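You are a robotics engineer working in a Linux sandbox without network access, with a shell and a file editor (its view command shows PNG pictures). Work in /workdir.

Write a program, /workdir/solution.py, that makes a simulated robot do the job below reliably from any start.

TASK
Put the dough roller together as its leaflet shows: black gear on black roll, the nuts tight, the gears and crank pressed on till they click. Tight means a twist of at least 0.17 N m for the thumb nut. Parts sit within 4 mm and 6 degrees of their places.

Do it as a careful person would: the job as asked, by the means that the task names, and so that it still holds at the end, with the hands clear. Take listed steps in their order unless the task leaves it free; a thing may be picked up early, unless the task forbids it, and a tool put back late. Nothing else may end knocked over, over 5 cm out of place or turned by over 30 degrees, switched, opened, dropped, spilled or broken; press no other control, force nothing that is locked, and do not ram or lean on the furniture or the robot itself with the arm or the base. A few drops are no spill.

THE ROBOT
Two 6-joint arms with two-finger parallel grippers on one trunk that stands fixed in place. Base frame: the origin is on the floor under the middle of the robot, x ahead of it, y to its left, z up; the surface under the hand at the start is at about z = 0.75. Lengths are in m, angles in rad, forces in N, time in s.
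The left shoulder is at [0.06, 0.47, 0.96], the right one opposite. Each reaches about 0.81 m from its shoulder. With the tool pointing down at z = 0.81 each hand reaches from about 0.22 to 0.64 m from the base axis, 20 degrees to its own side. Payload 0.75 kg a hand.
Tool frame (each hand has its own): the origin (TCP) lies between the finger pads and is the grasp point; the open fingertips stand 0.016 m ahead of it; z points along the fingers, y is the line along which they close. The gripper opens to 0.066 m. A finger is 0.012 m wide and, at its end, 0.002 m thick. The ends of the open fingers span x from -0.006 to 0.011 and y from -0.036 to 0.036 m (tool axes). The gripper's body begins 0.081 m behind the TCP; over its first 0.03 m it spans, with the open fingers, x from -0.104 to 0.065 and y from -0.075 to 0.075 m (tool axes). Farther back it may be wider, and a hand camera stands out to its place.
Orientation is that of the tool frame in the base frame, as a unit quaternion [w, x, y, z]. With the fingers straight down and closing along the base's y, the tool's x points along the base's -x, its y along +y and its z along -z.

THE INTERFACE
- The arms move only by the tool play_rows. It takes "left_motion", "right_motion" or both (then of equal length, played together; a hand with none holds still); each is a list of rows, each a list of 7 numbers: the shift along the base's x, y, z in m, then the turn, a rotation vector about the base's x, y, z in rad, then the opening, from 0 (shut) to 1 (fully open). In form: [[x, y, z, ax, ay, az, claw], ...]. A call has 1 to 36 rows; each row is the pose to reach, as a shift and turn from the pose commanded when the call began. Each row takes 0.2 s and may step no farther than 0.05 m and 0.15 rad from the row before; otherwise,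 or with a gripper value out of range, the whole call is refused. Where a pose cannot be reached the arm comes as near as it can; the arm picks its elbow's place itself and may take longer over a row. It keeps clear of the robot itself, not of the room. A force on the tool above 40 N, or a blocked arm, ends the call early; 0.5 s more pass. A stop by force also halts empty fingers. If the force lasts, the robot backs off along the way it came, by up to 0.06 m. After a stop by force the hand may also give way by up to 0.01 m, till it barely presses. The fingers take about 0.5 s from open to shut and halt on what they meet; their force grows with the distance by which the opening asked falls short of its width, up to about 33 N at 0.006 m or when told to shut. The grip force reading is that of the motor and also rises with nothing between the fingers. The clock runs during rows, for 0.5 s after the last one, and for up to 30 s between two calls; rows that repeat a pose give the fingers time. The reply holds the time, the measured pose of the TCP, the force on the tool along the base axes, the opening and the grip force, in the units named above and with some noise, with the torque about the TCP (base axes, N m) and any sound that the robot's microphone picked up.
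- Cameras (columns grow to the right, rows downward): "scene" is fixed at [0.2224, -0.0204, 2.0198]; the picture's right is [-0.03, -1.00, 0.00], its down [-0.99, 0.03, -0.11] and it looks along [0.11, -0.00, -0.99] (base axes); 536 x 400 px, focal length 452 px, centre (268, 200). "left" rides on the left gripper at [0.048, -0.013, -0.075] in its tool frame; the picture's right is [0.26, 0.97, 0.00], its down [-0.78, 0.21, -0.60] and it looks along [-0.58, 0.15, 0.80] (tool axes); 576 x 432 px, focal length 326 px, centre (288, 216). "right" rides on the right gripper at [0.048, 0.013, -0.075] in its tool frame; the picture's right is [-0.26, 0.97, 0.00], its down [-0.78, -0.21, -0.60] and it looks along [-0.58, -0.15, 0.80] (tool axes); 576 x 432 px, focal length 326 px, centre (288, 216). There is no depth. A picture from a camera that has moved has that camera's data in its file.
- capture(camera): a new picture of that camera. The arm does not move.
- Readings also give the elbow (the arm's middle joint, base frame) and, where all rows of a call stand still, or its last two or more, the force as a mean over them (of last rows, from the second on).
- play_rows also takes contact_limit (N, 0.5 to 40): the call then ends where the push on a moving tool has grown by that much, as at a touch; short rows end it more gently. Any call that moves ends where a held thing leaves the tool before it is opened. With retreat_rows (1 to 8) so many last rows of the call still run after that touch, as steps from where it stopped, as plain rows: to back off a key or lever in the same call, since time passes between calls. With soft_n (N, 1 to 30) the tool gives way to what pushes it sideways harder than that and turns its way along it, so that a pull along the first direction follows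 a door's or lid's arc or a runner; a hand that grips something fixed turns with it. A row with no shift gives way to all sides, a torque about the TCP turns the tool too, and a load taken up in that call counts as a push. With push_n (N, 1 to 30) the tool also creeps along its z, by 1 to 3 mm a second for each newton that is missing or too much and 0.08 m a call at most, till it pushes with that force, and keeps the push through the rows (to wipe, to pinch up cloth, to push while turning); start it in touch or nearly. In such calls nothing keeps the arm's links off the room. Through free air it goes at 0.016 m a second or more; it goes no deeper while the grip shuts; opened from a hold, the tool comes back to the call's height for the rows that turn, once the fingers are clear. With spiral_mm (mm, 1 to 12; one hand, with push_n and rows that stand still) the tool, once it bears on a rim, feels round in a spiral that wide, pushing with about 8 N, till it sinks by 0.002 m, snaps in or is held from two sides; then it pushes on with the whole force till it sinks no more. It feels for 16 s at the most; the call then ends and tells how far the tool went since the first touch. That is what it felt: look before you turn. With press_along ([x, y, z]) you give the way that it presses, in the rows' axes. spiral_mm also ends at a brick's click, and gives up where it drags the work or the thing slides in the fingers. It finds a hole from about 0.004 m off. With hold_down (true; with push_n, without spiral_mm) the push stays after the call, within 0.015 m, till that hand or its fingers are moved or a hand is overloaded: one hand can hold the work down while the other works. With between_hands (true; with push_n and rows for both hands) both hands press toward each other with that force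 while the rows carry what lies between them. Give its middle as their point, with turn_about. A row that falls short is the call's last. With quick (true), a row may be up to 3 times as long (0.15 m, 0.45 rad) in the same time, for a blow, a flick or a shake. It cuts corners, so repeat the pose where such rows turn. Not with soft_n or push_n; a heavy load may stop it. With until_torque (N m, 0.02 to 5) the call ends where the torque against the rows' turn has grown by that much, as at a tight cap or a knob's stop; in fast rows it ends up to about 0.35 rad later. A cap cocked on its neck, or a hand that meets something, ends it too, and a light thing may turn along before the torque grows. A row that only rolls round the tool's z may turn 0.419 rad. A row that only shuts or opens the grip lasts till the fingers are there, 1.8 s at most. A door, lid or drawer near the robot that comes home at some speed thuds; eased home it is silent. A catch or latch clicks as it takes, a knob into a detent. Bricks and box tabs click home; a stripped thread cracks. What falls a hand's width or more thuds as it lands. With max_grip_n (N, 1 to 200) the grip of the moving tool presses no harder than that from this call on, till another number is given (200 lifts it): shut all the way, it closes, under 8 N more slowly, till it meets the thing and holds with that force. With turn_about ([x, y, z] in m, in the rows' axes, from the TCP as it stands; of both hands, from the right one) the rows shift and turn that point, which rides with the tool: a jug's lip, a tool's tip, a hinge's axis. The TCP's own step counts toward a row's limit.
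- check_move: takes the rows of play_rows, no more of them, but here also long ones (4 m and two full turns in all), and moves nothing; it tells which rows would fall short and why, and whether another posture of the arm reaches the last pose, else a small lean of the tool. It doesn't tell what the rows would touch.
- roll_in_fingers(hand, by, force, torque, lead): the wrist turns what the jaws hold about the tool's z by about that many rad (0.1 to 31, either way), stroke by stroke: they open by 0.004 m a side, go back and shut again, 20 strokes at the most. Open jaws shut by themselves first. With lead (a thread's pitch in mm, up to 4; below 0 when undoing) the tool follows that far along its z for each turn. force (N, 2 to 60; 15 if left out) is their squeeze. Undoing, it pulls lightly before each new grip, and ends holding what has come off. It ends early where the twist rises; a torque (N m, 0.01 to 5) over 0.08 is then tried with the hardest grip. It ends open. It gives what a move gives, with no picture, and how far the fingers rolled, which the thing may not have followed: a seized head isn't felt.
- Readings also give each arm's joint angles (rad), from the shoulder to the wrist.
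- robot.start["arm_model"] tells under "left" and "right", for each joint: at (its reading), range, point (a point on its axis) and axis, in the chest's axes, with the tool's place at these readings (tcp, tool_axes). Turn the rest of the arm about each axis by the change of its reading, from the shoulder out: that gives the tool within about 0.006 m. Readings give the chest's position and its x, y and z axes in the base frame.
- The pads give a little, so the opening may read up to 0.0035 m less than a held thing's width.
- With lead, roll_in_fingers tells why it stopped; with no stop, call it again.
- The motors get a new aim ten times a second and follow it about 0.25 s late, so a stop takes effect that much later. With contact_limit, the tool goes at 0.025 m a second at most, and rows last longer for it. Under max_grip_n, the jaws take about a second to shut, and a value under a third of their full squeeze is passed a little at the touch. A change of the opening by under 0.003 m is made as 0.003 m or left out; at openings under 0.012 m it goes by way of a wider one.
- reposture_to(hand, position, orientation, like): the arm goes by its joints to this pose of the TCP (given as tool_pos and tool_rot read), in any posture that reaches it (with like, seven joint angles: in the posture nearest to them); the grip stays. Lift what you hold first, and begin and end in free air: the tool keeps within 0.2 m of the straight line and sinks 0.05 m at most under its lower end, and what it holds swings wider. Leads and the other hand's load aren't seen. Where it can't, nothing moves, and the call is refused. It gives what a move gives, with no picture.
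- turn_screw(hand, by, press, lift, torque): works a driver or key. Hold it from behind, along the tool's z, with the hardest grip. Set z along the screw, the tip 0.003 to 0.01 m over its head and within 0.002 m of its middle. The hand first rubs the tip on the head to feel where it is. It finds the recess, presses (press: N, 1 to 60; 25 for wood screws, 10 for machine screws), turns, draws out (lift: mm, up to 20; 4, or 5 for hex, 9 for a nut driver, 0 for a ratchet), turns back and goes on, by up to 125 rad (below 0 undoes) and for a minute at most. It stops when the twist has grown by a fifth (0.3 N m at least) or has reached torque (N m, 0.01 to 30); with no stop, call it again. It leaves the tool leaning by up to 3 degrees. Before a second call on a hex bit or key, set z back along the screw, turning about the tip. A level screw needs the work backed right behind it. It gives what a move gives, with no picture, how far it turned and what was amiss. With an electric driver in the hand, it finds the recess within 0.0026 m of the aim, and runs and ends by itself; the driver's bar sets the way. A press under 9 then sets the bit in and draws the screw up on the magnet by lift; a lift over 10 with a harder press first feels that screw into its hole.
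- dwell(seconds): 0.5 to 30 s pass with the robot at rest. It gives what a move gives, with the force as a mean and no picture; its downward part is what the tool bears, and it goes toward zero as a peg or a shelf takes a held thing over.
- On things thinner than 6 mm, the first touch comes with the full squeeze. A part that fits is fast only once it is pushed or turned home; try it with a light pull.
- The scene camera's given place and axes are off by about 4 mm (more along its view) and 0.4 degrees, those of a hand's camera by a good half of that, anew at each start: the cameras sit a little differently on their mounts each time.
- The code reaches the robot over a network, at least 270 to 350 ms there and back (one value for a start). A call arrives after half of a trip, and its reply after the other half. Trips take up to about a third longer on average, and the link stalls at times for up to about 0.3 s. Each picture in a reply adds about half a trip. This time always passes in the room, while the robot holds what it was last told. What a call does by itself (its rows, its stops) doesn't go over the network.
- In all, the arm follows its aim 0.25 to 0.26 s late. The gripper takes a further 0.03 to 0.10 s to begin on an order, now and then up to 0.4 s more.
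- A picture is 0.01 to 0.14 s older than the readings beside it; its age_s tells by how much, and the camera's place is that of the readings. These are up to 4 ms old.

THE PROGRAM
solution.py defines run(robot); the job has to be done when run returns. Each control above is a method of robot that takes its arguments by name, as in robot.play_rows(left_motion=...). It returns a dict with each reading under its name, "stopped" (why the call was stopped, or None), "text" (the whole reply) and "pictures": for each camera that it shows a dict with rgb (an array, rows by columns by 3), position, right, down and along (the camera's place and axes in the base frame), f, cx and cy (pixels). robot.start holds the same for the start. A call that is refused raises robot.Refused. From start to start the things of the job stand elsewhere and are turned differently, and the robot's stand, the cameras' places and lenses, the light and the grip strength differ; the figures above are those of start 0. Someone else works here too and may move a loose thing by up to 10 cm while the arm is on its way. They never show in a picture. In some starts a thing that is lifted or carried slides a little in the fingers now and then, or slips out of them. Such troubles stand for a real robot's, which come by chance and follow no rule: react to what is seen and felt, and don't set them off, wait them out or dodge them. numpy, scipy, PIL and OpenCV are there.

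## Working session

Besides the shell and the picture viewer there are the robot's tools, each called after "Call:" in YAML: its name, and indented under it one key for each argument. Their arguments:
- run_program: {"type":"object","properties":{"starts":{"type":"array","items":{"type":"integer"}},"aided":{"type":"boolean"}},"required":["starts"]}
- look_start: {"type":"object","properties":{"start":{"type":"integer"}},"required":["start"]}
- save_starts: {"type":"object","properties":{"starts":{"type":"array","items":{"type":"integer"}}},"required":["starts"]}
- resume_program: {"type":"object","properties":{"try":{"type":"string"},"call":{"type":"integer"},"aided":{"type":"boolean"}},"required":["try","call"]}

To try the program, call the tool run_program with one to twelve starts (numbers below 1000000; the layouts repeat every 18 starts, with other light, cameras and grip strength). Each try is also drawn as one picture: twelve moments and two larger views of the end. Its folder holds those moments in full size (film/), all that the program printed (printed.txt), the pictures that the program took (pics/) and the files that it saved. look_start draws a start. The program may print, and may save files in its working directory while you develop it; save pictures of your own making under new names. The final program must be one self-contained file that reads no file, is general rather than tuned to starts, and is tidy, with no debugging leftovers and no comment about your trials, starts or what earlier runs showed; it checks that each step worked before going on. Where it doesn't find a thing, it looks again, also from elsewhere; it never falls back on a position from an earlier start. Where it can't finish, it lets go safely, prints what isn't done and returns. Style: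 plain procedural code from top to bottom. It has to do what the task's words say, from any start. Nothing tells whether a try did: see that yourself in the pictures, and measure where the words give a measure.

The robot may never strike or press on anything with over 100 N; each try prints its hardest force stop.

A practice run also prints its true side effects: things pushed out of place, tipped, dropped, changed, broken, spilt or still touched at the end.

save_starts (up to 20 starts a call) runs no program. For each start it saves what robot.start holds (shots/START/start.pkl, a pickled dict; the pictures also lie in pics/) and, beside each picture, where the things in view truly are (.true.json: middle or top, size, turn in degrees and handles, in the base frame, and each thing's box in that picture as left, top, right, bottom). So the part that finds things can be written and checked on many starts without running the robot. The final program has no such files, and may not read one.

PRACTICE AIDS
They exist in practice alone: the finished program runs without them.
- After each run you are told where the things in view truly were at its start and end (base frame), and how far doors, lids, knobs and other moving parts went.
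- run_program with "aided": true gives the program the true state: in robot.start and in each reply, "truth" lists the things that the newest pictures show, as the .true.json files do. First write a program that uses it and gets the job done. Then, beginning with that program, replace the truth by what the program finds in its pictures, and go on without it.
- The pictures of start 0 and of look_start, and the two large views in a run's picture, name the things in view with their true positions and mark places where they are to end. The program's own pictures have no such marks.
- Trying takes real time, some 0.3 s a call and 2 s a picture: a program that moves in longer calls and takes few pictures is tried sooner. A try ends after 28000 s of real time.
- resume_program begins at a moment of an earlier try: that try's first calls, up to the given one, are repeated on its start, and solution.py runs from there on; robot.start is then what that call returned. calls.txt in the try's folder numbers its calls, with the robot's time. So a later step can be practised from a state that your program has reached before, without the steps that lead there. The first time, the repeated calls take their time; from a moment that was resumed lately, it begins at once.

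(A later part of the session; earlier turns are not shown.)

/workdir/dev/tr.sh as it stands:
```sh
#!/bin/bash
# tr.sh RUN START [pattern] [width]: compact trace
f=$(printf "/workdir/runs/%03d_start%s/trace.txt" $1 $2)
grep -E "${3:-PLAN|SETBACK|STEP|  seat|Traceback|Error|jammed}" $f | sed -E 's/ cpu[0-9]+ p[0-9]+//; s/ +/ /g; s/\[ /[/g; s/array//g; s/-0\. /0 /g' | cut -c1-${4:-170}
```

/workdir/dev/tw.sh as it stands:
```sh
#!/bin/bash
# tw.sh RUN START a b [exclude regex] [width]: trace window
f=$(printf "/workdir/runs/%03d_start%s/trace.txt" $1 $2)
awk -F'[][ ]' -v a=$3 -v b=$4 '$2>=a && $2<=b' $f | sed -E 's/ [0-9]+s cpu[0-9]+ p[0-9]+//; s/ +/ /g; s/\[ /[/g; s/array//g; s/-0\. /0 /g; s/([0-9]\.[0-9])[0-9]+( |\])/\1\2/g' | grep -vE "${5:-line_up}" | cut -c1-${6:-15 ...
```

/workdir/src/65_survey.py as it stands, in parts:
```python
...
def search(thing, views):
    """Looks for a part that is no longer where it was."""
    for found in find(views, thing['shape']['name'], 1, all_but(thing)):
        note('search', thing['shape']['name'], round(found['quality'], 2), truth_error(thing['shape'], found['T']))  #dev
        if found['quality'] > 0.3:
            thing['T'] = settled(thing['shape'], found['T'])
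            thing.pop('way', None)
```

```bash
cd /workdir; dev/tw.sh 25 25 1235 1420 'line_up|  held|  frame' 190
```

```text
[1236] held 0.7 0.7 [85] 1 [-0.3 0.1 -0.0 0.0 0 -0.0] [-0.1 0.0 -0.0 0.1 0.1 -0.0] 2.2
[1236] frame 0.1 0.1 [7] [-0.1 -0.5 -0.1 -0.0 0. 0.0]
[1244] held 0.7 0.7 [86] 1 [-0.3 0.1 0. 0.0 0. -0.0] [-0.3 0.1 0.0 0.0 0.0 -0.1] 2.3
[1244] frame 0.1 0.0 [8] [0.1 0.3 -0.0 0.0 -0.0 0.1]
[1254] feel (0.8 -1.0 27.2) (-0.4 0.3 24.5) (0.3 -0.1 23.2) (0.4 0.9 22.6) R(0.9 -0.1 21.4) (0.8 0.0 21.1) R(1.6 -0.3 20.0) (1.2 -0.3 20.3) R(1.9 -0.9 20.7) (1.2 -0.6 20.9)
[1255] held 0.7 0.8 [75] 11 [0.4 -0.4 -2.3 0.2 -0.1 0.3 ] [0.6 -2.1 -3.1 1.8 -0.4 0.8] 2.4
[1255] frame 0.0 0.2 [15] [-3.1 -1.6 0.0 -0.0 0.0 3.8]
[1255] entry chute 0 23.8 seen (-1.2 -2.1 23.8) of 3.0
[1264] held 0.7 0.8 [86] 11 [-0.6 0.5 3.2 -0.2 0.1 -0.1] [-1.2 0.6 4.5 0.0 0.2 -0.3] 2.3
[1264] frame 0.6 0.6 [263 485 0] [-0.3 0.3 -0.0 0. -0.0 -0.0]
[1264] second look 0.6 0.6 [333 462 0] [0.7 0.7 0. ] [0.3 1.0 0.3 1.5 -2.3 -1.1 ] [0.3 1.0 0.4 1.6 -2.3 -1.1] at [451. 11. 880.] up [0. 0.0 1. ] err [2. 5. -1.] tilt 1
[1265] held 0.5 0.7 [79] 11 [0.4 0.9 -0.8 -0.1 0.0 0.1] [7.1 -1.0 0.7 1.7 7.2 0.7] 2.3
[1265] frame 0.1 0.2 [15] [-1.2 -2.0 -0.0 -0.0 0.0 5.2]
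[1271] held 0.7 0.7 [73] 1 [0.3 0.0 -1.0 0.0 -0.0 0.1] [-0.2 -0.6 -1.6 0.5 -1. 0.4] 2.3
[1271] frame 0.1 0.0 [5] [0.5 -0.8 0.0 -0.1 -0.0 -0.0]
[1280] feel (0.4 1.0 30.4) R(1.2 -3.1 29.2) (0.3 -1.9 23.5) (-0.3 -2.6 22.0) (-1.1 -3.1 15.2) (0.7 -2.9 14.7) R(0.3 -8.3 10.3) (-1.0 -4.1 3.4) (1.5 -3.9 2.2)
[1281] held 0.5 0.6 [72] 11 [-0.8 0.1 -1.5 0.2 -0.1 -0.4] [-8.5 3.1 -5.5 -2.0 -9.6 -1.0] 2.2
[1281] frame 0.4 0.4 [16] [0.6 -1.9 0.1 -0.2 -0.0 -0.0]
[1281] entry chute 1 0.6 seen (4.7 -13.8 0.6) of 3.0
[1287] frame 0.6 0.6 [48 249] [-0.7 -1.6 0.5 -0.0 0.0 0.0]
[1287] seat 0.4 0.5 [247 248] [1.7 -19.3 -5.6 -16.9 -1.0 0.2] truth (([1.3, -12.1, -19.7]), 34, None)
[1291] frame 0.6 0.5 [46 277 500 19] [0.5 -0.5 0.1 0.0 -0.0 0.0]
[1291] seat 0.3 0.3 [228 301 398 269] [0.6 -4.7 -0.9 0.0 0.2 -0.1] truth (([1.3, -12.1, -19.7]), 34, None)
[1291] STEP chute NOT DONE
[1295] inspect chute 0.4 at [440. 9. 831.] up [0.1 -0.5 0.8] err [2. 5. -3.] tilt 34
[1297] inspect chute 0.4 at [448. 6. 821.] up [0 -0.1 0.9] err [10. 2. -13.] tilt 34
[1297] PLAN chute 1.4 left [-51.4 21. 78.3] [0.1 0 -0.9] [0.2 -0.0 -0.9] [0. 46.1]
[1299] sight 0.5 157 [-12.4 1.7 8.2]
[1299] SETBACK the chute is not where it was
[1303] inspect chute 0.5 at [439. 1. 826.] up [0.2 -0.5 0.8] err [1. -3. -8.] tilt 34
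[1305] inspect chute 0.4 at [443. 7. 827.] up [0. -0.3 0.9] err [5. 3. -7.] tilt 34
[1305] PLAN chute 1.6 right [51.4 21. 78.3] [0.1 -0.0 -0.9] [0.5 -0.0 -0.8] [0. 46.1]
[1308] sight 0.7 128 [-10.4 2.4 11.3]
[1308] SETBACK the chute is not where it was
[1313] inspect chute 0.5 at [439. 9. 834.] up [0.0 -0.5 0.8] err [1. 5. -0.] tilt 34
[1315] inspect chute 0.5 at [439. 9. 834.] up [0.0 -0.5 0.8] err [1. 5. -0.] tilt 34
[1315] PLAN chute 1.2 right [51.4 21. 78.3] [0.2 -0.0 -0.9] [0.7 -0.0 -0.7] [0. 46.1]
[1318] sight 0.7 125 [1.2 1.6 0.4]
[1320] sight 0.7 105 [1.6 1.7 0.1]
[1327] at grasp [0.8 0.3 2.3] 
[1328] grip 2.2 of 2.5
[1330] held 0.5 0.7 [66] 11 [-1.8 1.0 0.3 0.1 -0.1 0.3] [-6.2 -0.9 9.5 2.1 -6.3 0.3] 2.3
[1332] held 0.7 0.7 [67] 1 [-0.5 0.0 -0.1 0.0 -0.0 0. ] [-0.8 -0.7 0.2 1.1 -0.0 0.3] 2.3
[1332] frame 0.0 0.0 [0] [0. 0. 0. 0. 0. 0.]
[1335] held 0.7 0.7 [68] 1 [-0.4 -0.0 -0.1 0.0 -0.0 -0.0] [-0.8 -0.6 0.5 0.7 -0.3 0.1] 2.3
[1335] frame 0.0 0.0 [0] [0. 0. 0. 0. 0. 0.]
[1341] held 0.7 0.7 [68] 1 [-0.3 -0.0 -0.0 0.0 -0.0 -0.0] [-1.1 -1.5 0.7 1.7 -0.2 0.2] 2.3
[1341] frame 0.0 0.0 [0] [0. 0. 0. 0. 0. 0.]
[1354] feel (1.5 0.0 24.5) (1.6 0.5 20.6) (0.4 0.7 19.9) R(4.0 0.9 17.5) (-0.3 -0.1 13.0) (0.9 0.5 9.8) (-0.1 -0.4 4.7) (1.0 0.2 1.6) (-0.1 -0.5 -2.0) (0.5 0.2 -4.4)
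[1355] held 0.7 0.7 [69] 1 [-0.3 0.0 0 0.0 -0.0 -0.0] [-0.9 -0.7 0.9 0.8 -0.4 0.0] 2.3
[1355] frame 0.0 0.0 [0] [0. 0. 0. 0. 0. 0.]
[1355] entry chute 0 -4.4 seen (0.4 0.2 -4.4) of 3.0
[1361] frame 0.3 0.4 [7 19] [-4.4 -4.6 -0.9 0.2 -0.1 0.2]
[1361] seat 0.4 0.4 [133 304] [0.0 -1.3 0.7 -0.0 0.0 0.2] truth (([3.3, 9.1, -21.7]), 4, None)
[1361] STEP chute done
```

```bash
cd /workdir; cat dev/sn.py; python3 dev/sn.py 25 25 1236-1361,seat,second,held 400
```

```text
# sn.py RUN START [tag-substring|call range a-b] [zoom] : shows snaps with overlay, cropped round the overlay
import sys,glob,pickle,numpy as np,cv2
sys.path.insert(0,'/workdir/dev');from lg import grid
def stream(run,start):
    f=open(glob.glob(f'/workdir/runs/{int(run):03d}_start{start}/log.pkl')[0],'rb');L=[]
    while True:
        try:L.append(pickle.load(f))
        except Exception:return L
if __name__=='__main__':
    L=stream(*sys.argv[1:3]);sel=sys.argv[3].split(',');W=int(sys.argv[4]) if len(sys.argv)>4 else 380;ims=[];lab=[]
    def ok(l):
        r=[s for s in sel if s[0].isdigit()];t=[s for s in sel if not s[0].isdigit()]
        return (not r or any(int(s.split('-')[0])<=l['call']<=int(s.split('-')[-1]) for s in r)) and (not t or any(s in l['tag'] for s in t))
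    for l in L:
        if l['cam']=='snap' and ok(l):
            im=cv2.imdecode(l['jpg'],1);uv=l['uv']
            if len(uv):c=(uv.min(0)+uv.max(0))/2;s=np.clip(np.ptp(uv,axis=0).max()*1.3,130,576)
            else:c=np.array([288,216]);s=576
            k=W/s;o=c-np.array([s,s*.8])/2
            im=cv2.warpAffine(im,np.array([[k,0,-o[0]*k],[0,k,-o[1]*k]]),(W,int(W*.8)),flags=cv2.INTER_CUBIC)
            for p in (uv-o)*k:cv2.circle(im,tuple(int(x) for x in np.round(p*16)),11,(255,0,255),-1,cv2.LINE_AA,4)
            ims.append(im);lab.append(f"{l['call']} {l['tag']}")
    print(len(ims));grid(ims[:16],cols=max(1,1540//W),labels=lab)
22
```

```bash
cd /workdir; python3 dev/sn.py 25 25 1330-1361,seat,held,frame 380; ls runs/025_start25 runs/025_start25/film
```

```text
13
runs/025_start25:
calls.txt
film
film.png
log.pkl
pics
printed.txt
solution.py
trace.txt

runs/025_start25/film:
00_0s.png
01_63s.png
02_129s.png
03_281s.png
04_439s.png
05_679s.png
06_984s.png
07_1215s.png
08_1499s.png
09_1944s.png
10_2398s.png
11_2896s.png
```

View /workdir/pics/m.png

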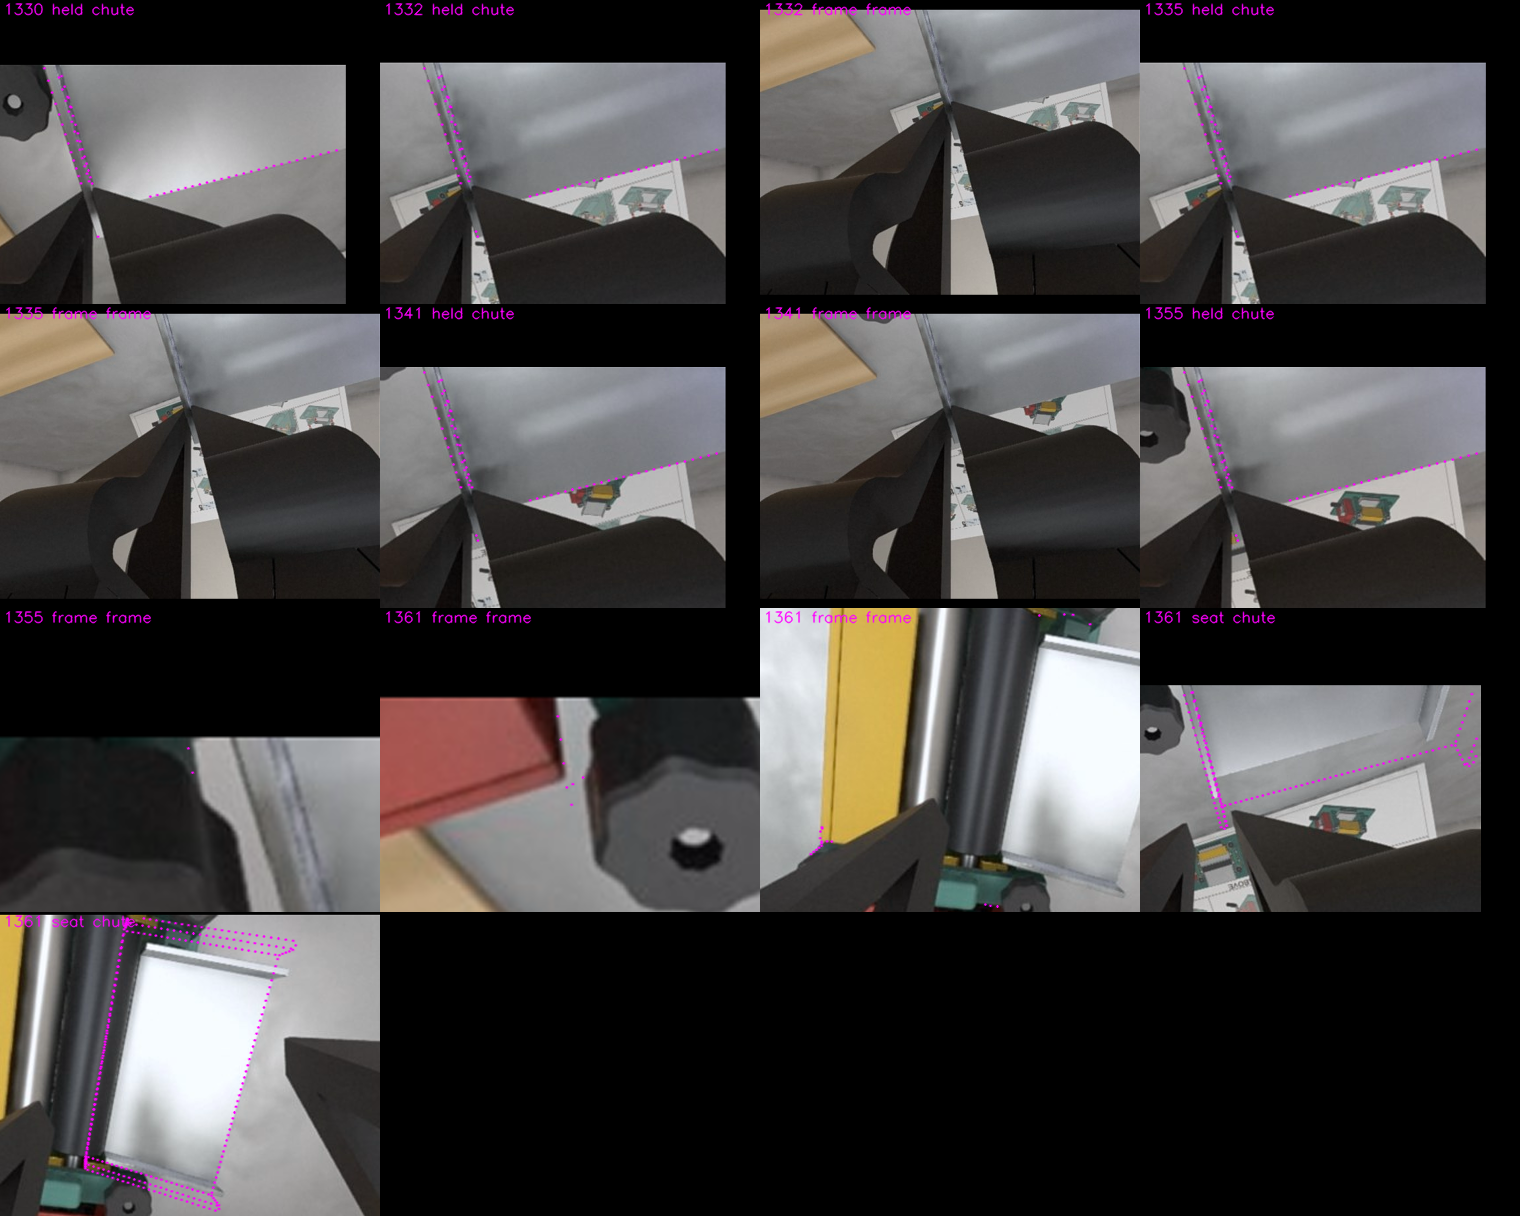

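```bash
cd /workdir; cat > dev/st.py <<'E'
import re,glob,sys,collections
D=collections.defaultdict(list)
for f in sorted(sum([glob.glob(f'/workdir/runs/{int(r):03d}_start*/trace.txt') for r in sys.argv[1:]],[])):
    last=[]
    for l in open(f):
        if '  seat ' in l: last.append(l)
        m=re.search(r'STEP (.*) (done|NOT DONE)',l)
        if m:
            if last:
                x=last[-1];q=re.search(r'seat (\S+) (\S+)',x);t=re.search(r'truth \(array\(\[(.*?)\]\), (\d+)',x)
                tr=[float(v) for v in t.group(1).split(',')] if t else None
                bad=tr and (abs(tr[2])>4 or int(t.group(2))>6)
                D[m.group(1)].append(f"{q.group(1)}/{q.group(2)}"+('' if m.group(2)=='done' else 'N')+('!' if bad else '')+('?' if not t else '')+('+' if len(last)>1 else ''))
            last=[]
for k,v in D.items():print(k,' '.join(sorted(v)))
E
python3 dev/st.py 23 24 25; sed -n 1,335p src/40_vision.py | sed -n '150,335p'
```

```text
tray 0.47/0.73N!+ 0.66/0.65 0.68/0.68 0.7/0.71 0.72/0.65 0.73/0.71 0.73/0.73 0.73/0.74 0.75/0.72 0.75/0.76 0.77/0.78 0.8/0.79 0.81/0.72
block 0.41/0.39! 0.54/0.55 0.62/0.63 0.64/0.64 0.66/0.66 0.66/0.66 0.68/0.66 0.68/0.68 0.71/0.71 0.71/0.72 0.72/0.72 0.72/0.73 0.73/0.72 0.73/0.73 0.74/0.71 0.74/0.73 0.77/0.77 0.78/0.76 0.79/0.77 0.81/0.8 0.81/0.81 0.83/0.83 0.84/0.84
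idler roll 0.66/0.67! 0.67/0.7! 0.68/0.68! 0.69/0.7! 0.72/0.72! 0.72/0.73! 0.73/0.7! 0.74/0.74! 0.77/0.76! 0.78/0.79!
drive roll 0.66/0.61! 0.69/0.71! 0.7/0.71! 0.7/0.72! 0.73/0.72! 0.74/0.74! 0.75/0.76! 0.77/0.77! 0.77/0.78! 0.78/0.78!
bar 0.53/0.52 0.54/0.53 0.55/0.57+ 0.56/0.53 0.56/0.57 0.58/0.58 0.59/0.57 0.6/0.61 0.6/0.62 0.61/0.61 0.61/0.61 0.62/0.61 0.62/0.65 0.63/0.6 0.63/0.62 0.63/0.62 0.63/0.64 0.63/0.64 0.65/0.65 0.67/0.68
nut 0.26/0.49N!+ 0.29/0.54N!+ 0.29/0.59N!+ 0.3/0.58N!+ 0.3/0.59N!+ 0.3/0.64N!+ 0.31/0.57N!+ 0.32/0.62N!+ 0.33/0.61N!+ 0.33/0.64N!+ 0.34/0.57 0.34/0.57N!+ 0.34/0.65N!+ 0.35/0.48 0.36/0.45 0.36/0.52 0.36/0.52 0.36/0.64N!+ 0.37/0.56 0.37/0.67N!+ 0.38/0.5 0.38/0.53 0.38/0.53 0.38/0.54 0.38/0.56 0.38/0.62N!+ 0.38/0.6N!+ 0.39/0.55 0.39/0.58 0.39/0.58 0.4/0.41 0.4/0.44 0.4/0.51 0.4/0.52 0.4/0.52 0.4/0.55 0.4/0.56 0.4/0.58 0.4/0.61 0.4/0.62 0.4/0.68N!+ 0.41/0.45 0.41/0.55 0.41/0.61 0.41/0.63 0.41/0.65 0.42/0.57 0.42/0.6 0.42/0.67 0.43/0.56 0.45/0.62 0.45/0.64N!+ 0.45/0.66 0.45/0.68N!+ 0.46/0.55 0.52/0.68 0.54/0.56 0.55/0.54 0.59/0.65
cover 0.72/0.72 0.73/0.7 0.74/0.74 0.77/0.77 0.78/0.78 0.78/0.78 0.78/0.79 0.79/0.8 0.8/0.8 0.8/0.81
guard 0.66/0.69 0.73/0.63 0.73/0.75 0.73/0.8 0.74/0.77 0.74/0.81 0.76/0.82 0.79/0.79 0.8/0.81
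chute 0.33/0.37N!+ 0.42/0.42! 0.62/0.64 0.75/0.76 0.76/0.77 0.76/0.78 0.77/0.71 0.77/0.74 0.77/0.78 0.77/0.79 0.78/0.76
    far = beside + unit(beside - eye) * 2 * shape['radius']
    return skin[evenly(np.flatnonzero(~hidden(shape, skin, eye)), 40)], beside[evenly(np.flatnonzero(~hidden(shape, far, eye)), 30)]


def probes(shape, direction):
    """What to look for from one of the set directions: 90 edge points, their ways, 40 points inside and 30 outside."""
    if direction not in shape['probes']:
        eye = shape['middle'] + DIRECTIONS[direction] * max(0.3, 3 * shape['radius'])
        index, outline = visible_edges(shape, eye)
        ways = unit(np.cross(shape['tangent'][index], DIRECTIONS[direction]))
        shares = np.cumsum((1 + outline) * norm(np.cross(shape['tangent'][index], DIRECTIONS[direction]))
                           / np.sqrt(np.sum(np.abs(ways @ ways.T) > 0.85, 1) + 5))
        edges = index[np.searchsorted(shares, (np.arange(90) + 0.5) / 90 * shares[-1])]
        inside, outside = colour_probes(shape, eye, index[outline], max(3 * MM, 0.12 * shape['radius']))
        shape['probes'][direction] = np.vstack([shape['edge'][edges], inside, outside,
                                                shape['edge'][edges] + MM * shape['tangent'][edges]]).astype(np.float32)
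    return shape['probes'][direction]


def evidence_maps(view, near, size, colour):
    """The picture as the virtual camera near sees it: eight maps of edges by their direction, and one of the colour."""
    grid = np.stack(np.meshgrid(np.arange(size), np.arange(size)), -1)
    rays = np.dstack([(grid - near['centre']) / near['f'], np.ones((size, size))])
    uv = project(view, apply(near['T'], rays))[0]
    shrink = view['f'] / near['f']
    image = pixels(cv2.GaussianBlur(view['image'], (0, 0), 0.3 * shrink) if shrink > 1.5 else view['image'], uv).astype(np.float32)
    free = cv2.erode(pixels(view['free'], uv), np.ones((3, 3))) > 200
    dx, dy = cv2.Sobel(image, -1, 1, 0) / 8, cv2.Sobel(image, -1, 0, 1) / 8
    xx, xy, yy = (dx * dx).mean(2), (dx * dy).mean(2), (dy * dy).mean(2)
    strength, angle = edge_strength(np.sqrt(np.hypot(xx - yy, 2 * xy))) * free, np.arctan2(2 * xy, xx - yy)
    maps = []
    for k in range(8):
        edges = cv2.GaussianBlur(cv2.dilate(strength * np.maximum(-np.cos(angle - k * np.pi / 4), 0) ** 2, np.ones((2, 2)), anchor=(0, 0)), (0, 0), 0.9)
        edges = cv2.blur(edges, (2, 2))
        maps.append(edges - 0.7 * cv2.blur(edges, (15, 15)) + 0.1 * ~free)
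    maps.append(np.where(free, cv2.GaussianBlur(colour_share(view, image, colour), (0, 0), 0.8), 0.5))
    return np.array(maps, np.float32)


def scan(view, shape, guesses, reach, count):
    """The best of many guessed poses, each tried at all shifts across the line of sight up to reach: [(score, pose)]."""
    eye = view['T'][:3, 3]
    middles = guesses[:, :3, :] @ np.r_[shape['middle'], 1]
    along, distance = unit(middles.mean(0) - eye), norm(middles - eye).min()
    across = unit(np.cross(view['T'][:3, 1], along))
    pixel = max(distance / view['f'], shape['radius'] / (28 if shape['radius'] < 0.1 else 60))
    shift = int(reach / pixel) + 1
    half = int(1.3 * shape['radius'] / pixel) + 4
    near = dict(T=pose(eye, np.c_[across, np.cross(along, across), along]), f=distance / pixel, centre=np.full(2, half + shift))
    maps = evidence_maps(view, near, 2 * (half + shift) + 1, shape['tint'])
    windows = np.lib.stride_tricks.sliding_window_view(maps, (2 * shift + 1,) * 2, (1, 2))
    weight = 0.3 if shape['tint'] in ('steel', 'white') else 0.6
    weights = np.r_[[1 / 90] * 90, [weight / 40] * 40, [-weight / 30] * 30].astype(np.float32)
    directions = np.argmax(np.einsum('nji,nj->ni', guesses[:, :3, :3], eye - middles) @ DIRECTIONS.T, 1)
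    found = []
    for direction in np.unique(directions):
        batch = guesses[directions == direction]
        uv = project(near, probes(shape, direction) @ np.swapaxes(batch[:, :3, :3], 1, 2) + batch[:, None, :3, 3])[0]
        ways = uv[:, 160:] - uv[:, :90]
        channels = np.c_[np.round(np.arctan2(ways[..., 1], ways[..., 0]) / (np.pi / 8)).astype(int) % 8, np.full((len(batch), 70), 8)]
        corners = np.clip(np.round(uv[:, :160]).astype(int) - shift, 0, 2 * half)
        for T, channel, corner in zip(batch, channels, corners):
            scores = weights @ windows[channel, corner[:, 1], corner[:, 0]].reshape(160, -1)
            found.append((scores.max(), T, np.array(divmod(scores.argmax(), 2 * shift + 1))[::-1] - shift))
    best = []
    for score, T, offset in sorted(found, key=lambda f: -f[0])[:40 * count]:
        T = nudged(T, np.r_[0, 0, 0, np.cross(along, unit(near['T'][:3, :3] @ np.r_[offset / near['f'], 1]))], eye)
        if len(best) < count and all(mismatch(shape, T, other) > 4 * pixel for _, other in best):
            best.append((score, T))
    return best


def aligned(shape, T, like):
    """Of the poses that look the same as T, the one nearest to like."""
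    if shape['round_about'] is not None:
        a, b = like[:3, :3] @ shape['round_about'], T[:3, :3] @ shape['round_about']
        axis = np.cross(a, b)
        return pose(T[:3, 3], turn(unit(axis + 1e-9 * like[:3, 1]) * np.arctan2(norm(axis), a @ b)) @ like[:3, :3])
    if shape['twofold'] and np.sum(T[:3, :2] * like[:3, :2]) < 0:
        return T @ np.diag([-1, -1, 1, 1])
    return T


def mismatch(shape, T, other):
    """How far the shape's corners lie apart between two poses, at the most."""
    return norm(apply(aligned(shape, T, other), shape['corners']) - apply(other, shape['corners'])).max()


# ---------------------------------------------------------------- fitting a shape's edges to pictures

def edges_in_view(view, shape, T, others):
    eye = apply(inv(T), view['T'][:3, 3])
    index, outline = visible_edges(shape, eye)
    keep = unblocked(view, apply(T, shape['edge'][index]), others)
    keep &= norm(np.cross(shape['tangent'][index], unit(eye - shape['edge'][index]))) > 0.25
    index, outline = index[keep], outline[keep]
    gap = np.median(norm(np.diff(project(view, apply(T, shape['edge'][index]))[0], axis=0))) if len(index) > 1 else 3
    pick = evenly(np.arange(len(index)), min(len(index), 500, int(len(index) * gap / 3) + 1)) if len(index) else []
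    return index[pick], outline[pick]


def edge_matches(view, shape, T, index, outline, growth, reach):
    """For each edge sample: the three strongest edges across it (offset, weight), and how it moves with the pose and the outline's growth."""
    points = apply(T, shape['edge'][index])
    uv, depth = project(view, points)
    along = unit(project(view, points + shape['tangent'][index] @ T[:3, :3].T * 1e-4)[0] - uv)
    across = along[:, ::-1] * (-1, 1)
    push = np.c_[across, -np.sum(across * (uv - view['centre']), 1) / view['f']] * (view['f'] / depth[:, None]) @ view['T'][:3, :3].T
    outward = outline * np.sign(np.sum(push * (shape['sides'][index].sum(1) @ T[:3, :3].T), 1))
    steps = np.arange(-reach - 1, reach + 1.1, 0.5)
    grid = uv[:, None] + across[:, None] * (steps + growth * outward[:, None])[..., None]
    profile = sum(pixels(view['image'], grid + k * along[:, None]).astype(np.float32) for k in (-1.5, 0, 1.5)) / 3
    slope = np.sqrt(np.mean((profile[:, 2:] - profile[:, :-2]) ** 2, 2)) * (pixels(view['free'], grid[:, 1:-1]) > 0)
    before, here, after = slope[:, :-2], slope[:, 1:-1], slope[:, 2:]
    weights = np.where((here > before) & (here >= after), edge_strength(here) * (0.3 + 0.7 * here / (here.max(1, keepdims=True) + 1e-6)), 0)
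    offsets = steps[2:-2] + np.clip(0.25 * (before - after) / np.minimum(before - 2 * here + after, -1e-6), -0.5, 0.5)
    best = np.argsort(-weights, 1)[:, :3]
    return np.take_along_axis(offsets, best, 1), np.take_along_axis(weights, best, 1), np.c_[push, np.cross(points - T[:3, 3], push), outward]


def lever(pivot, point):
    """Turns a nudge about the pivot into the same nudge about the point."""
    L = np.eye(6)
    L[:3, 3:] = np.cross(point - pivot, np.eye(3))
    return L


def camera_doubt(view, point, scale=1):
    """Covariance of a pose at this point that comes from the doubt about the camera's own pose."""
    L = lever(view['T'][:3, 3], point)
    return L @ np.diag(np.repeat(view['spread'], 3) ** 2) @ L.T * scale ** 2


def belief(spreads, R=np.eye(3)):
    """The information matrix of a pose with these spreads (three shifts, three turns) along the axes R."""
    A = np.kron(np.eye(2), R)
    return A @ np.diag(np.array(spreads, float) ** -2) @ A.T


def fit(views, shape, T, prior, reaches=(6, 4, 3, 2), others=(), doubt=1):
    """Refines a pose on the edges in some views. Each view may see it a little shifted, as its camera's pose is not exact,
    and with its outline a little grown or shrunk, as blur does that."""
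    expected, n = T, len(views)
    seen, growths = [T] * n, np.zeros(n)
    links = [np.linalg.inv(camera_doubt(view, T[:3, 3], scale)) for view, scale in zip(views, np.ones(n) * doubt)]
    firmness = [(view['blur'] * max(0.35 * MM * view['f'] / norm(apply(T, shape['middle']) - view['T'][:3, 3]), 0.4)) ** -2 for view in views]
    for step, reach in enumerate(reaches):
        if step % 2 == 0:
            samples = [edges_in_view(view, shape, S, others) for view, S in zip(views, seen)]
        matches = [edge_matches(view, shape, S, index, outline, growth, reach) if len(index) > 4 else None
                   for view, S, (index, outline), growth in zip(views, seen, samples, growths)]
        base, pull = np.zeros((n + 1, 7, n + 1, 7)), np.zeros((n + 1, 7))
        base[n, :6, n, :6], base[n, 6, n, 6], pull[n, :6] = prior + sum(links), 1, prior @ difference(expected, T)
        for k, link in enumerate(links):
            base[k, :6, k, :6], base[k, :6, n, :6], base[n, :6, k, :6], base[k, 6, k, 6] = link, -link, -link, firmness[k]
            pull[k] = np.r_[link @ difference(T, seen[k]), -firmness[k] * growths[k]]
            pull[n, :6] -= pull[k, :6]
        x = np.zeros((n + 1, 7))
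        for width in np.maximum(reach * np.array([0.6, 0.45, 0.3, 0.25]), 0.7):
            H, g, informations = base.copy(), pull.copy(), np.zeros((n, 6, 6))
            for k, match in enumerate(matches):
                if match:
                    offsets, weights, J = match
                    shares = weights * np.exp(-0.5 * ((offsets - (J @ x[k])[:, None]) / width) ** 2)
                    shares *= 0.4 / (shares.sum(1, keepdims=True) + 0.3)
                    own = J.T * shares.sum(1) @ J
                    H[k, :, k] += own
                    g[k] += J.T @ np.sum(shares * offsets, 1)
                    informations[k] = own[:6, :6] - np.outer(own[6, :6], own[6, :6]) / (own[6, 6] + firmness[k])
            x = np.linalg.solve(H.reshape(7 * n + 7, -1), g.ravel()).reshape(-1, 7)
        T, seen, growths = nudged(T, x[n, :6]), [nudged(S, move[:6]) for S, move in zip(seen, x)], growths + x[:n, 6]
    hits = [np.max(m[1] * np.exp(-0.5 * (m[0] - (m[2] @ move)[:, None]) ** 2), 1) if m else np.zeros(0) for m, move in zip(matches, x)]
    return dict(T=T, seen=seen, informations=informations, growths=growths, counts=np.array([len(h) for h in hits]),
                edges=np.array([h.mean() if len(h) else 0 for h in hits]))


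def colour_fit(view, shape, T, others):
    """How much of the shape's colour lies inside its outline, and how much beside it."""
    eye = apply(inv(T), view['T'][:3, 3])
    index, outline = visible_edges(shape, eye)
    shares = []
    for points in colour_probes(shape, eye, index[outline], 3.5 * norm(eye) / view['f']):
        points = apply(T, points)
        points = points[unblocked(view, points, others)]
        shares.append(colour_share(view, pixels(view['image'], project(view, points)[0]), shape['tint']).mean() if len(points) > 3 else 0.5)
    return shares
```

```bash
cd /workdir; grep -n "seat 0.41 0.39" runs/02[345]_start*/trace.txt | cut -c1-250; dev/tr.sh 25 30 'PLAN|SETBACK|STEP|  seat|  entry|  feel' 220 | head -24
```

```text
runs/025_start30/trace.txt:110:[310 744s cpu54 p80]   seat 0.41 0.39 [424 395] [ 0.46 -0.52 -0.04 -0.11  0.02  0.05] truth (array([-0. ,  0.4, -0. ]), 180, None)
[132 359s] PLAN tray 1.2 right [-12. 60.5 12. ] [0.08 0.04 -1. ] [0.09 0. -1. ] [0. 0.]
[189 480s] feel (0.0 -0.9 76.2) (-0.2 0.4 73.2) (-0.0 -0.4 69.0) (-0.4 -0.5 63.5) (0.8 -0.5 59.4) (0.0 -0.5 54.7) (-1.0 0.7 55.1) R(0.5 0.3 53.5) (0.8 0.6 49.7) (0.8 -0.1 45.8) (-0.5 0.2 44.1) (0.4 0.8 39.3) (0.6 -0.6 35
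[190 480s] entry tray 0 1.3 seen (0.4 -0.1 1.3) of 3.0
[197 494s] seat 0.73 0.74 [170 341] [3.03 -0.51 -0.05 0.08 -0.3 0.37] truth (([2. , -0.1, 0.5]), 0, None)
[197 494s] STEP tray done
[202 510s] PLAN block -0.0 left [0. 0. 18.] [0. 0 -1.] [0 0 -1.] [-70.1 0. ]
[232 573s] feel (-0.6 0.3 22.6) (0.3 -0.1 18.4) (0.3 0.6 18.3) R(-0.4 -0.5 18.0) (0.2 0.2 11.5) (0.4 0.6 10.7) R(-0.2 -0.4 10.5) (0.3 0.5 5.0) (-0.4 -0.3 2.6) (0.4 0.3 0.0) (0.4 0.7 -0.1)
[233 573s] entry block 0 -0.2 seen (0.5 0.4 -0.3) of 3.0
[239 583s] seat 0.74 0.71 [408 457] [0.51 0.55 -0.24 -0.11 -0.13 -0.08] truth (([0.1, 0.6, 0. ]), 0, None)
[239 583s] STEP block done
[245 601s] PLAN block 4.0 right [0. 0. 18.] [0.33 -0.54 -0.78] [0.35 -0.61 -0.71] None
[270 660s] PLAN block 0.5 right [0. 0. 18.] [-0.36 0.6 -0.71] [0.71 0.03 -0.71] [70.1 0. ]
[303 732s] feel (0.4 -0.7 25.6) (0.3 -0.6 21.2) (0.4 -0.1 17.1) (0.3 -0.6 12.6) (-0.1 -0.3 11.3) (0.3 -0.4 7.1) (0.1 -0.4 3.6) (0.0 -0.2 1.4) (-0.0 -0.2 0.3)
[304 732s] entry block 0 0.4 seen (0.1 -0.3 0.4) of 3.0
[310 744s] seat 0.41 0.39 [424 395] [0.46 -0.52 -0.04 -0.11 0.02 0.05] truth (([0 , 0.4, 0 ]), 180, None)
[310 744s] STEP block done
[315 760s] PLAN idler roll 0.3 left [3. 0. 0.] [-0.11 0. -0.99] [0.26 0.01 -0.97] [0. 15.5]
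[348 830s] feel (-1.2 -1.6 19.6) (-1.3 -0.4 15.2) (-0.5 0.2 12.4) (-0.6 -0.1 7.5) (1.1 -0.2 7.8) R(0.8 -1.3 7.8) (1.3 -0.5 7.8) R(2.2 -1.6 7.7) (0.9 -1.4 7.7) R(1.1 -2.5 8.5) (1.7 -0.7 7.6)
[349 830s] entry idler roll 0 7.8 seen (0.6 -0.6 7.1) of 3.0
[382 911s] feel (-0.9 -0.1 24.4) R(-2.1 -3.3 20.5) (-0.3 -0.0 17.9) (-0.0 0.6 13.1) (-0.4 -0.3 9.6) (-0.1 0.2 7.3) (-0.1 0.2 9.0) R(0.1 -0.6 7.6) (-0.1 0.3 7.6) R(-0.8 -0.5 7.3) (-0.4 -0.2 7.2) R(-0.0 -0.1 7.2) (0.1 -0.3
[383 911s] entry idler roll 1 8.2 seen (1.5 -0.0 7.9) of 3.0
[418 997s] feel (0.1 -0.4 25.7) R(-2.6 -4.9 13.5) (-1.2 -2.0 7.6) (-0.0 -1.6 12.2) R(-0.7 -4.1 11.1) (-0.0 -1.9 7.1) (-0.1 -1.7 6.9) R(0.2 -3.6 10.8) (0.3 -1.7 6.9) (-0.7 -1.8 6.8) R(-1.0 -3.5 6.8) (0.4 -1.6 6.7)
[419 997s] entry idler roll 2 7.9 seen (1.1 -1.4 7.6) of 3.0
[431 1017s] SETBACK out of reach
```

```bash
cd /workdir; dev/tw.sh 25 30 239 312 'line_up|  frame' 190; python3 dev/sn.py 25 30 240-310,inspect,sight,seat,held 380; cat src/50_finding.py | sed -n 1,236p
```

```text
[239] frame 0.6 0.6 [278 500] [-0.6 -2.5 0.4 -0.1 0.0 -0.1]
[239] seat 0.7 0.7 [408 457] [0.5 0.5 -0.2 -0.1 -0.1 -0.0] truth (([0.1, 0.6, 0. ]), 0, None)
[239] STEP block done
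[245] inspect block 0.7 at [439. -524. 766.] up [0.0 -0.1 -0.9] err [-3. -2. -1.] tilt 7
[245] PLAN block 4.0 right [0. 0. 18.] [0.3 -0.5 -0.7] [0.3 -0.6 -0.7] None
[247] sight 0.7 306 [0.1 -0.0 -0.4]
[249] sight 0.7 268 [0.6 -0.1 0.0]
[255] at grasp [0.9 0.1 1.1] 
[256] grip 22.6 of 23.0
[258] held 0.7 0.7 [194] 1 [0.1 -0.1 -0.6 0.0 -0.0 -0.1 ] [0.2 -0.1 -0.6 0.1 -0.4 -0.1 ] 22.6
[261] held 0.7 0.7 [195] 1 [0.2 -0.2 -0.7 0.0 -0.1 -0.0] [0.4 -0.2 -0.8 0.1 -0.7 -0.0] 22.6
[263] down 0.0 [-0.4 0.4 3.5]
[270] inspect block 0.7 at [469. -223. 793.] up [0. 1. 0.0] err [-2. 0 0.] tilt 90
[270] PLAN block 0.5 right [0. 0. 18.] [-0.3 0.6 -0.7] [0.7 0.0 -0.7] [70.1 0. ]
[273] sight 0.5 387 [-0.4 0.2 0.1]
[275] sight 0.5 425 [-0.2 0.6 0.2]
[280] at grasp [-0.4 0.6 -0.5] 
[281] grip 22.6 of 23.0
[283] held 0.4 0.4 [328] 11 [-0.1 -0.1 0.0 0.0 0.0 -0.0] [-0.1 -0.2 0.4 0.0 0.8 0.1] 22.6
[285] held 0.4 0.4 [347] 11 [-0.1 -0.0 -0.0 -0.1 0.1 -0.1] [-0.0 0.1 -0.0 -0.5 0.4 -0.6] 22.6
[285] frame 0.7 0.6 [309] [0.4 -0.5 1.3 0.1 0.2 -0.0]
[290] held 0.4 0.4 [347] 11 [-0.1 -0.0 -0.0 -0.1 0.1 -0.1] [0.1 0.2 -0.1 -0.8 1.1 -0.9] 22.6
[290] frame 0.7 0.5 [315] [0.4 -0.2 1.3 0.2 0.2 -0.0]
[294] held 0.3 0.3 [345] 11 [-0.0 -0.2 -0.2 -0.0 0.1 -0.1 ] [0.0 -0.1 0.2 -0.3 1.3 -0.2] 22.6
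[294] frame 0.7 0.7 [276] [0.4 -0.4 1.2 0.1 0.2 0.0]
[303] feel (0.4 -0.7 25.6) (0.3 -0.6 21.2) (0.4 -0.1 17.1) (0.3 -0.6 12.6) (-0.1 -0.3 11.3) (0.3 -0.4 7.1) (0.1 -0.4 3.6) (0.0 -0.2 1.4) (-0.0 -0.2 0.3)
[304] held 0.4 0.4 [333] 11 [0.0 -0.3 -0.2 0.2 0.1 0.0] [-0.0 -0.6 0.4 0.5 1.3 0.5] 22.6
[304] frame 0.7 0.7 [287] [0.2 -0.2 1.2 0.1 0.3 0.1]
[304] entry block 0 0.4 seen (0.1 -0.3 0.4) of 3.0
[310] frame 0.7 0.7 [473 500] [-0.0 -0.6 0.4 0.1 0.0 -0.0]
[310] seat 0.4 0.3 [424 395] [0.4 -0.5 -0.0 -0.1 0.0 0.0] truth (([0 , 0.4, 0 ]), 180, None)
[310] STEP block done
17


# ---------------------------------------------------------------- finding things on the table

SURE = 0.55
CELL = 0.003
MAP = np.stack(np.meshgrid(np.arange(0.2, 1.0, CELL), np.arange(-0.8, 0.65, CELL), [0.765], indexing='ij'), -1)[:, :, 0].astype(np.float32)


def things_named(*names):
    return [thing for thing in THINGS if thing['shape']['name'] in names]


def loose_things():
    return [thing for thing in THINGS if thing['state'] == 'loose']


def all_but(thing):
    return [other for other in THINGS if other is not thing]


def middle_of(thing):
    return apply(thing['T'], thing['shape']['middle'])


def lying_at(point, yaw):
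    return poses(np.r_[point[:2], TABLE_Z], turns(2, yaw))


def floor_under(points):
    """The height of the table, a board or the frame's base under each point."""
    height = np.full(np.shape(points)[:-1], TABLE_Z)
    for thing in things_named('rack board', 'gear board', 'frame'):
        corner = thing['shape']['solids'][0].max((0, 1))
        height[np.all(np.abs(apply(inv(thing['T']), points)[..., :2]) < corner[:2], -1)] = TABLE_Z + corner[2]
    return height


def upright_turn(up):
    """The turn that brings this direction of a shape upward."""
    axis = np.cross(up, EZ)
    return turn(unit(axis + 1e-9 * EX) * np.arctan2(norm(axis), up @ EZ))


def resting_turns(shape):
    """All the ways in which a loose thing may be turned."""
    ups = []
    for rest in shape['rests']:
        for tilt in np.radians((0,) + shape['tilts']):
            for a in np.linspace(0, 2 * np.pi, 1 if tilt == 0 else 8, endpoint=False):
                up = upright_turn(rest).T @ (np.sin(tilt) * np.cos(a), np.sin(tilt) * np.sin(a), np.cos(tilt))
                axis = shape['round_about']
                gaps = [norm(up - u) if axis is None else abs(np.arccos(up @ axis * 0.9999) - np.arccos(u @ axis * 0.9999)) for u in ups]
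                gaps += [norm(up * (-1, -1, 1) - u) for u in ups if shape['twofold']]
                if min(gaps, default=1) > 0.7 * np.radians(shape['tilts'][0]):
                    ups.append(up)
    yaws = turns(2, np.radians(np.arange(0, 360, shape['yaw_step'])))
    return np.concatenate([yaws @ upright_turn(up) for up in ups])


def resting_poses(shape, turned, eye, spot, floor):
    """The shape turned in these ways, resting on the floor, with its middle on the line from the eye to the spot."""
    heights = floor - ((shape['corners'] - shape['middle']) @ turned[:, 2].T).min(0)
    middles = eye + (spot - eye) * ((heights - eye[2]) / (spot[2] - eye[2]))[:, None]
    return poses(middles - turned @ shape['middle'], turned)


def lies_flat(shape, T):
    along = None if shape['round_about'] is None else T[2, :3] @ shape['round_about']
    return np.max(shape['rests'] @ T[2, :3]) > 0.99999 or (along is not None and abs(along) < 0.002)


def settled(shape, T):
    """The pose put right by what is known of lying things: they touch what they lie on, and mostly lie flat."""
    rest = shape['rests'][np.argmax(shape['rests'] @ T[2, :3])]
    if shape['round_about'] is not None and abs(T[2, :3] @ shape['round_about']) < 0.7:
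        rest = unit(T[2, :3] * (1 - shape['round_about']))
    points = np.vstack([shape['corners'], shape['edge']])
    if rest @ T[2, :3] > np.cos(0.09) and np.ptp(floor_under(apply(T, points))) == 0:
        T = nudged(T, np.r_[0, 0, 0, np.cross(T[:3, :3] @ rest, EZ)], apply(T, shape['middle']))
    points = apply(T, points)
    height = (points[:, 2] - floor_under(points)).min()
    return shifted(T, -height * EZ) if -0.005 < height < 0.003 else T


def unexplained(view, colour, known):
    """Where the picture shows this colour (for steel: sharp edges) outside the things already known."""
    image, free = view['image'], view['free'].copy()
    if colour in ('steel', 'white'):
        slope = np.hypot(cv2.Sobel(image, cv2.CV_32F, 1, 0), cv2.Sobel(image, cv2.CV_32F, 0, 1)).mean(2) / 8
        share = cv2.dilate(edge_strength(slope / 2), np.ones((3, 3))) * cv2.dilate(colour_share(view, image, 'steel'), np.ones((3, 3)))
    else:
        share = colour_share(view, image, colour)
    for thing in known:
        for k, solid in enumerate(thing['shape']['solids']):
            corners = apply(thing['T'], solid)
            if thing['shape']['tint'] != 'wood':
                paint_over(view, free, corners.reshape(-1, 3), 3)
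            elif colour in ('steel', 'white'):
                for side in range(4):
                    paint_over(view, free, (corners if k else corners[:, [side - 1, side]]).reshape(-1, 3), 3)
    return share, free


def clues(views, shape, count, known, margin=0.006):
    """The spots on the table that look most like this kind of thing."""
    total, weight = 0, 0.02
    for view in views:
        share, free = unexplained(view, shape['tint'], known)
        uv, depth = project(view, MAP)
        rays = view['T'][:3, 3] - MAP
        sharpness = (pixels(free, uv) > 200) * (depth > 0.02) * np.minimum(MM * view['f'] / norm(rays), 1) * unit(rays)[..., 2] ** 4
        total, weight = total + sharpness * pixels(share, uv), weight + sharpness
    in_reach = np.min([norm(MAP - arm['shoulder']) for arm in ARMS.values()], 0) < 0.9
    evidence = (total / weight * on_table(MAP, margin) * in_reach).astype(np.float32)
    evidence = cv2.GaussianBlur(evidence, (0, 0), min(0.45 * shape['radius'], 0.05) / CELL)
    spots = []
    for _ in range(count):
        peak = np.unravel_index(evidence.argmax(), evidence.shape)
        if evidence[peak] > 0.04:
            spots.append(MAP[peak].astype(float))
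            evidence[norm(MAP - MAP[peak]) < 0.9 * shape['radius'] + 0.005] = 0
    return spots


def on_table(points, margin):
    x, y = points[..., 0] - TABLE['near'], points[..., 1] - TABLE['right']
    return (x > margin) & (x < TABLE['depth'] - margin) & (y > margin) & (y < TABLE['length'] - margin)


def best_views(views, spot, radius, count):
    """The views that show a spot best, each from another side than the ones before it."""
    around = spot + radius * np.c_[circle(0.8, sides=8), np.full(8, 0.2)]
    rays = [view['T'][:3, 3] - spot for view in views]
    merits = np.array([unblocked(view, around, things_named('frame', 'leaflet', 'cover')).mean() ** 2 * view['f'] / norm(ray) * unit(ray)[2]
                       for view, ray in zip(views, rays)])
    chosen = []
    while len(chosen) < count and merits.max(initial=0) > 20:
        k = merits.argmax()
        chosen.append(views[k])
        merits *= np.clip(norm(unit(rays) - unit(rays[k])) / 0.4, 0.3, 1)
        merits[k] = 0
    return chosen


def judge(views, shape, found, others):
    """Adds to a fit how well edges and colour bear it out."""
    shares = found['counts'] / max(found['counts'].sum(), 1)
    inside, beside = shares @ [colour_fit(view, shape, seen, others) for view, seen in zip(views, found['seen'])]
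    colour = 0.4 + 0.6 * inside - 0.1 * beside if shape['tint'] == 'steel' else inside - 0.5 * beside
    found['quality'] = (shares @ found['edges']) * (0.5 + 0.5 * colour) * min(1, found['counts'].sum() / 30)
    return found


def rack_places(name):
    """Where on the boards this kind of thing is kept."""
    places = {'drive roll': [('rack board', (-26.3, -125.6, 29), 0)], 'idler roll': [('rack board', (-26.3, -63.6, 29), 0)],
              'white gear': [('gear board', (69, -5, 25), 0)], 'black gear': [('gear board', (129, -5, 25), 0)]}
    slots = [('rack board', (0, y, 8), yaw) for y in (35.2, 120.2) for yaw in (0, np.pi)] * (name in ('guard', 'chute'))
    return [things_named(board)[0]['T'] @ pose(np.array(place) * MM, turn(yaw * EZ)) for board, place, yaw in places.get(name, slots)]


def examine(views, shape, spot, reach, others, guesses=()):
    """The pose near a spot in which this kind of thing fits the views best. Likely poses may be given to be tried as well."""
    views = best_views(views, spot, shape['radius'], 4)
    if not views:
        return dict(quality=0)
    if 'turned' not in shape:
        shape['turned'] = resting_turns(shape)
    floor = floor_under(spot[None])[0]
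    guesses = list(guesses) + [T for T in rack_places(shape['name']) if norm((apply(T, shape['middle']) - spot)[:2]) < 0.05]
    for view, count in zip(views, (4, 3)):
        eye = view['T'][:3, 3]
        for _, T in scan(view, shape, resting_poses(shape, shape['turned'], eye, spot, floor), reach, count):
            guesses.append(resting_poses(shape, T[None, :3, :3], eye, apply(T, shape['middle']), floor)[0])

    def refined(T, views, reaches):
        found = judge(views, shape, fit(views, shape, T, belief([0.01] * 3 + [0.25] * 3), reaches, others, 1.5), others)
        corners = apply(found['T'], shape['corners'])
        height = (corners[:, 2] - floor_under(corners)).min()
        skin = apply(found['T'], shape['skin'][::5])
        shared = [np.mean(depth_outside(other['shape'], apply(inv(other['T']), skin)) < 0.001) for other in others
                  if 'board' not in other['shape']['name'] and other['shape']['name'] != 'frame' and norm(middle_of(other) - spot) < 0.1]
        found['quality'] *= np.interp(height, (-0.012, -0.005, 0.012, 0.04), (0.6, 1, 1, 0.7)) * np.interp(max(shared, default=0), (0.15, 0.4), (1, 0.4))
        return found
    fits = sorted([refined(T, views[:3], (9, 6, 4, 3)) for T in guesses], key=lambda found: -found['quality'])
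    return dict(max([refined(found['T'], views, (5, 4, 3, 2)) for found in fits[:2]], key=lambda found: found['quality']), views=views)


def find(views, name, wanted=1, others=THINGS):
    """The best places for so many things of a kind."""
    shape, fits = KINDS[name], []
    racked = [apply(T, shape['middle']) for T in rack_places(name)[::2]]
    spots = clues(views, shape, wanted + 3, others)
    for spot in racked + spots if len(racked) == 1 else spots[:1] + racked + spots[1:]:
        if sum(found['quality'] > SURE for found in fits) >= wanted:
            break
        reach = 0.008 + 0.4 * shape['radius']
        found = examine(views, shape, spot, reach, others)
        if 0.25 < found['quality'] < SURE:
            found = max(found, examine(views, shape, apply(found['T'], shape['middle']), reach, others), key=lambda f: f['quality'])
        twins = [f for f in fits if found['quality'] > 0 and norm(apply(f['T'], shape['middle']) - apply(found['T'], shape['middle'])) < 0.015]
        if found['quality'] > max([f['quality'] for f in twins], default=0):
            fits = [f for f in fits if all(f is not twin for twin in twins)] + [found]
    return sorted(fits, key=lambda found: -found['quality'])[:wanted]


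def find_table(views):
    """The table's near edge and its right end, where the wall is: the lines across which the pictures change most."""
    def line_score(points, across):
        total, count = 0, 1
        for view in views:
            a, b = (pixels(view['image'], project(view, points + s * across)[0]).astype(np.float32) for s in (-1, 1))
            seen = in_sight(view, points - across) & in_sight(view, points + across) & (norm(points - view['T'][:3, 3]) < (0.7 if view['arm'] else 3))
            total, count = total + np.sum(seen * edge_strength(norm(a - b) / 5), 1), count + seen.sum(1)
        return total / (count + 20)
    xs, ys = np.arange(0.2, 0.42, MM), np.arange(-0.8, -0.55, MM)
    near = line_score(np.stack(np.broadcast_arrays(xs[:, None], np.linspace(-0.58, 0.4, 100), TABLE_Z), -1), 0.002 * EX)
    TABLE['near'] = xs[cv2.blur(near, (1, 3)).argmax()]
    ends = np.stack(np.broadcast_arrays(TABLE['near'] + np.linspace(0.02, 0.7, 70), ys[:, None], TABLE_Z), -1)
    right = line_score(ends, 0.002 * EY) + line_score(ends + TABLE['length'] * EY, 0.002 * EY)
    TABLE['right'] = ys[cv2.blur(right, (1, 3)).argmax()]


def find_landmark(scene, name, spot, reach, yaws):
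    """Finds a big thing that stands flat on the table, near a spot of the scene picture."""
    shape = KINDS[name]
    guesses = lying_at(spot, np.radians(np.arange(-90 - yaws, -89 + yaws, shape['yaw_step'])))
    fits = []
    for _, T in scan(scene, shape, guesses, reach, 3):
        T = resting_poses(shape, T[None, :3, :3], scene['T'][:3, 3], apply(T, shape['middle']), TABLE_Z)[0]
        T = lying_at(T[:3, 3], np.arctan2(T[1, 0], T[0, 0]))
        fits.append(judge([scene], shape, fit([scene], shape, T, belief(LYING_FLAT), (7, 5, 3, 2), doubt=3), ()))
    found = max(fits, key=lambda f: f['quality'])
    THINGS.append(dict(shape=shape, T=found['T'], state='fixed', quality=found['quality']))
    return THINGS[-1]
```

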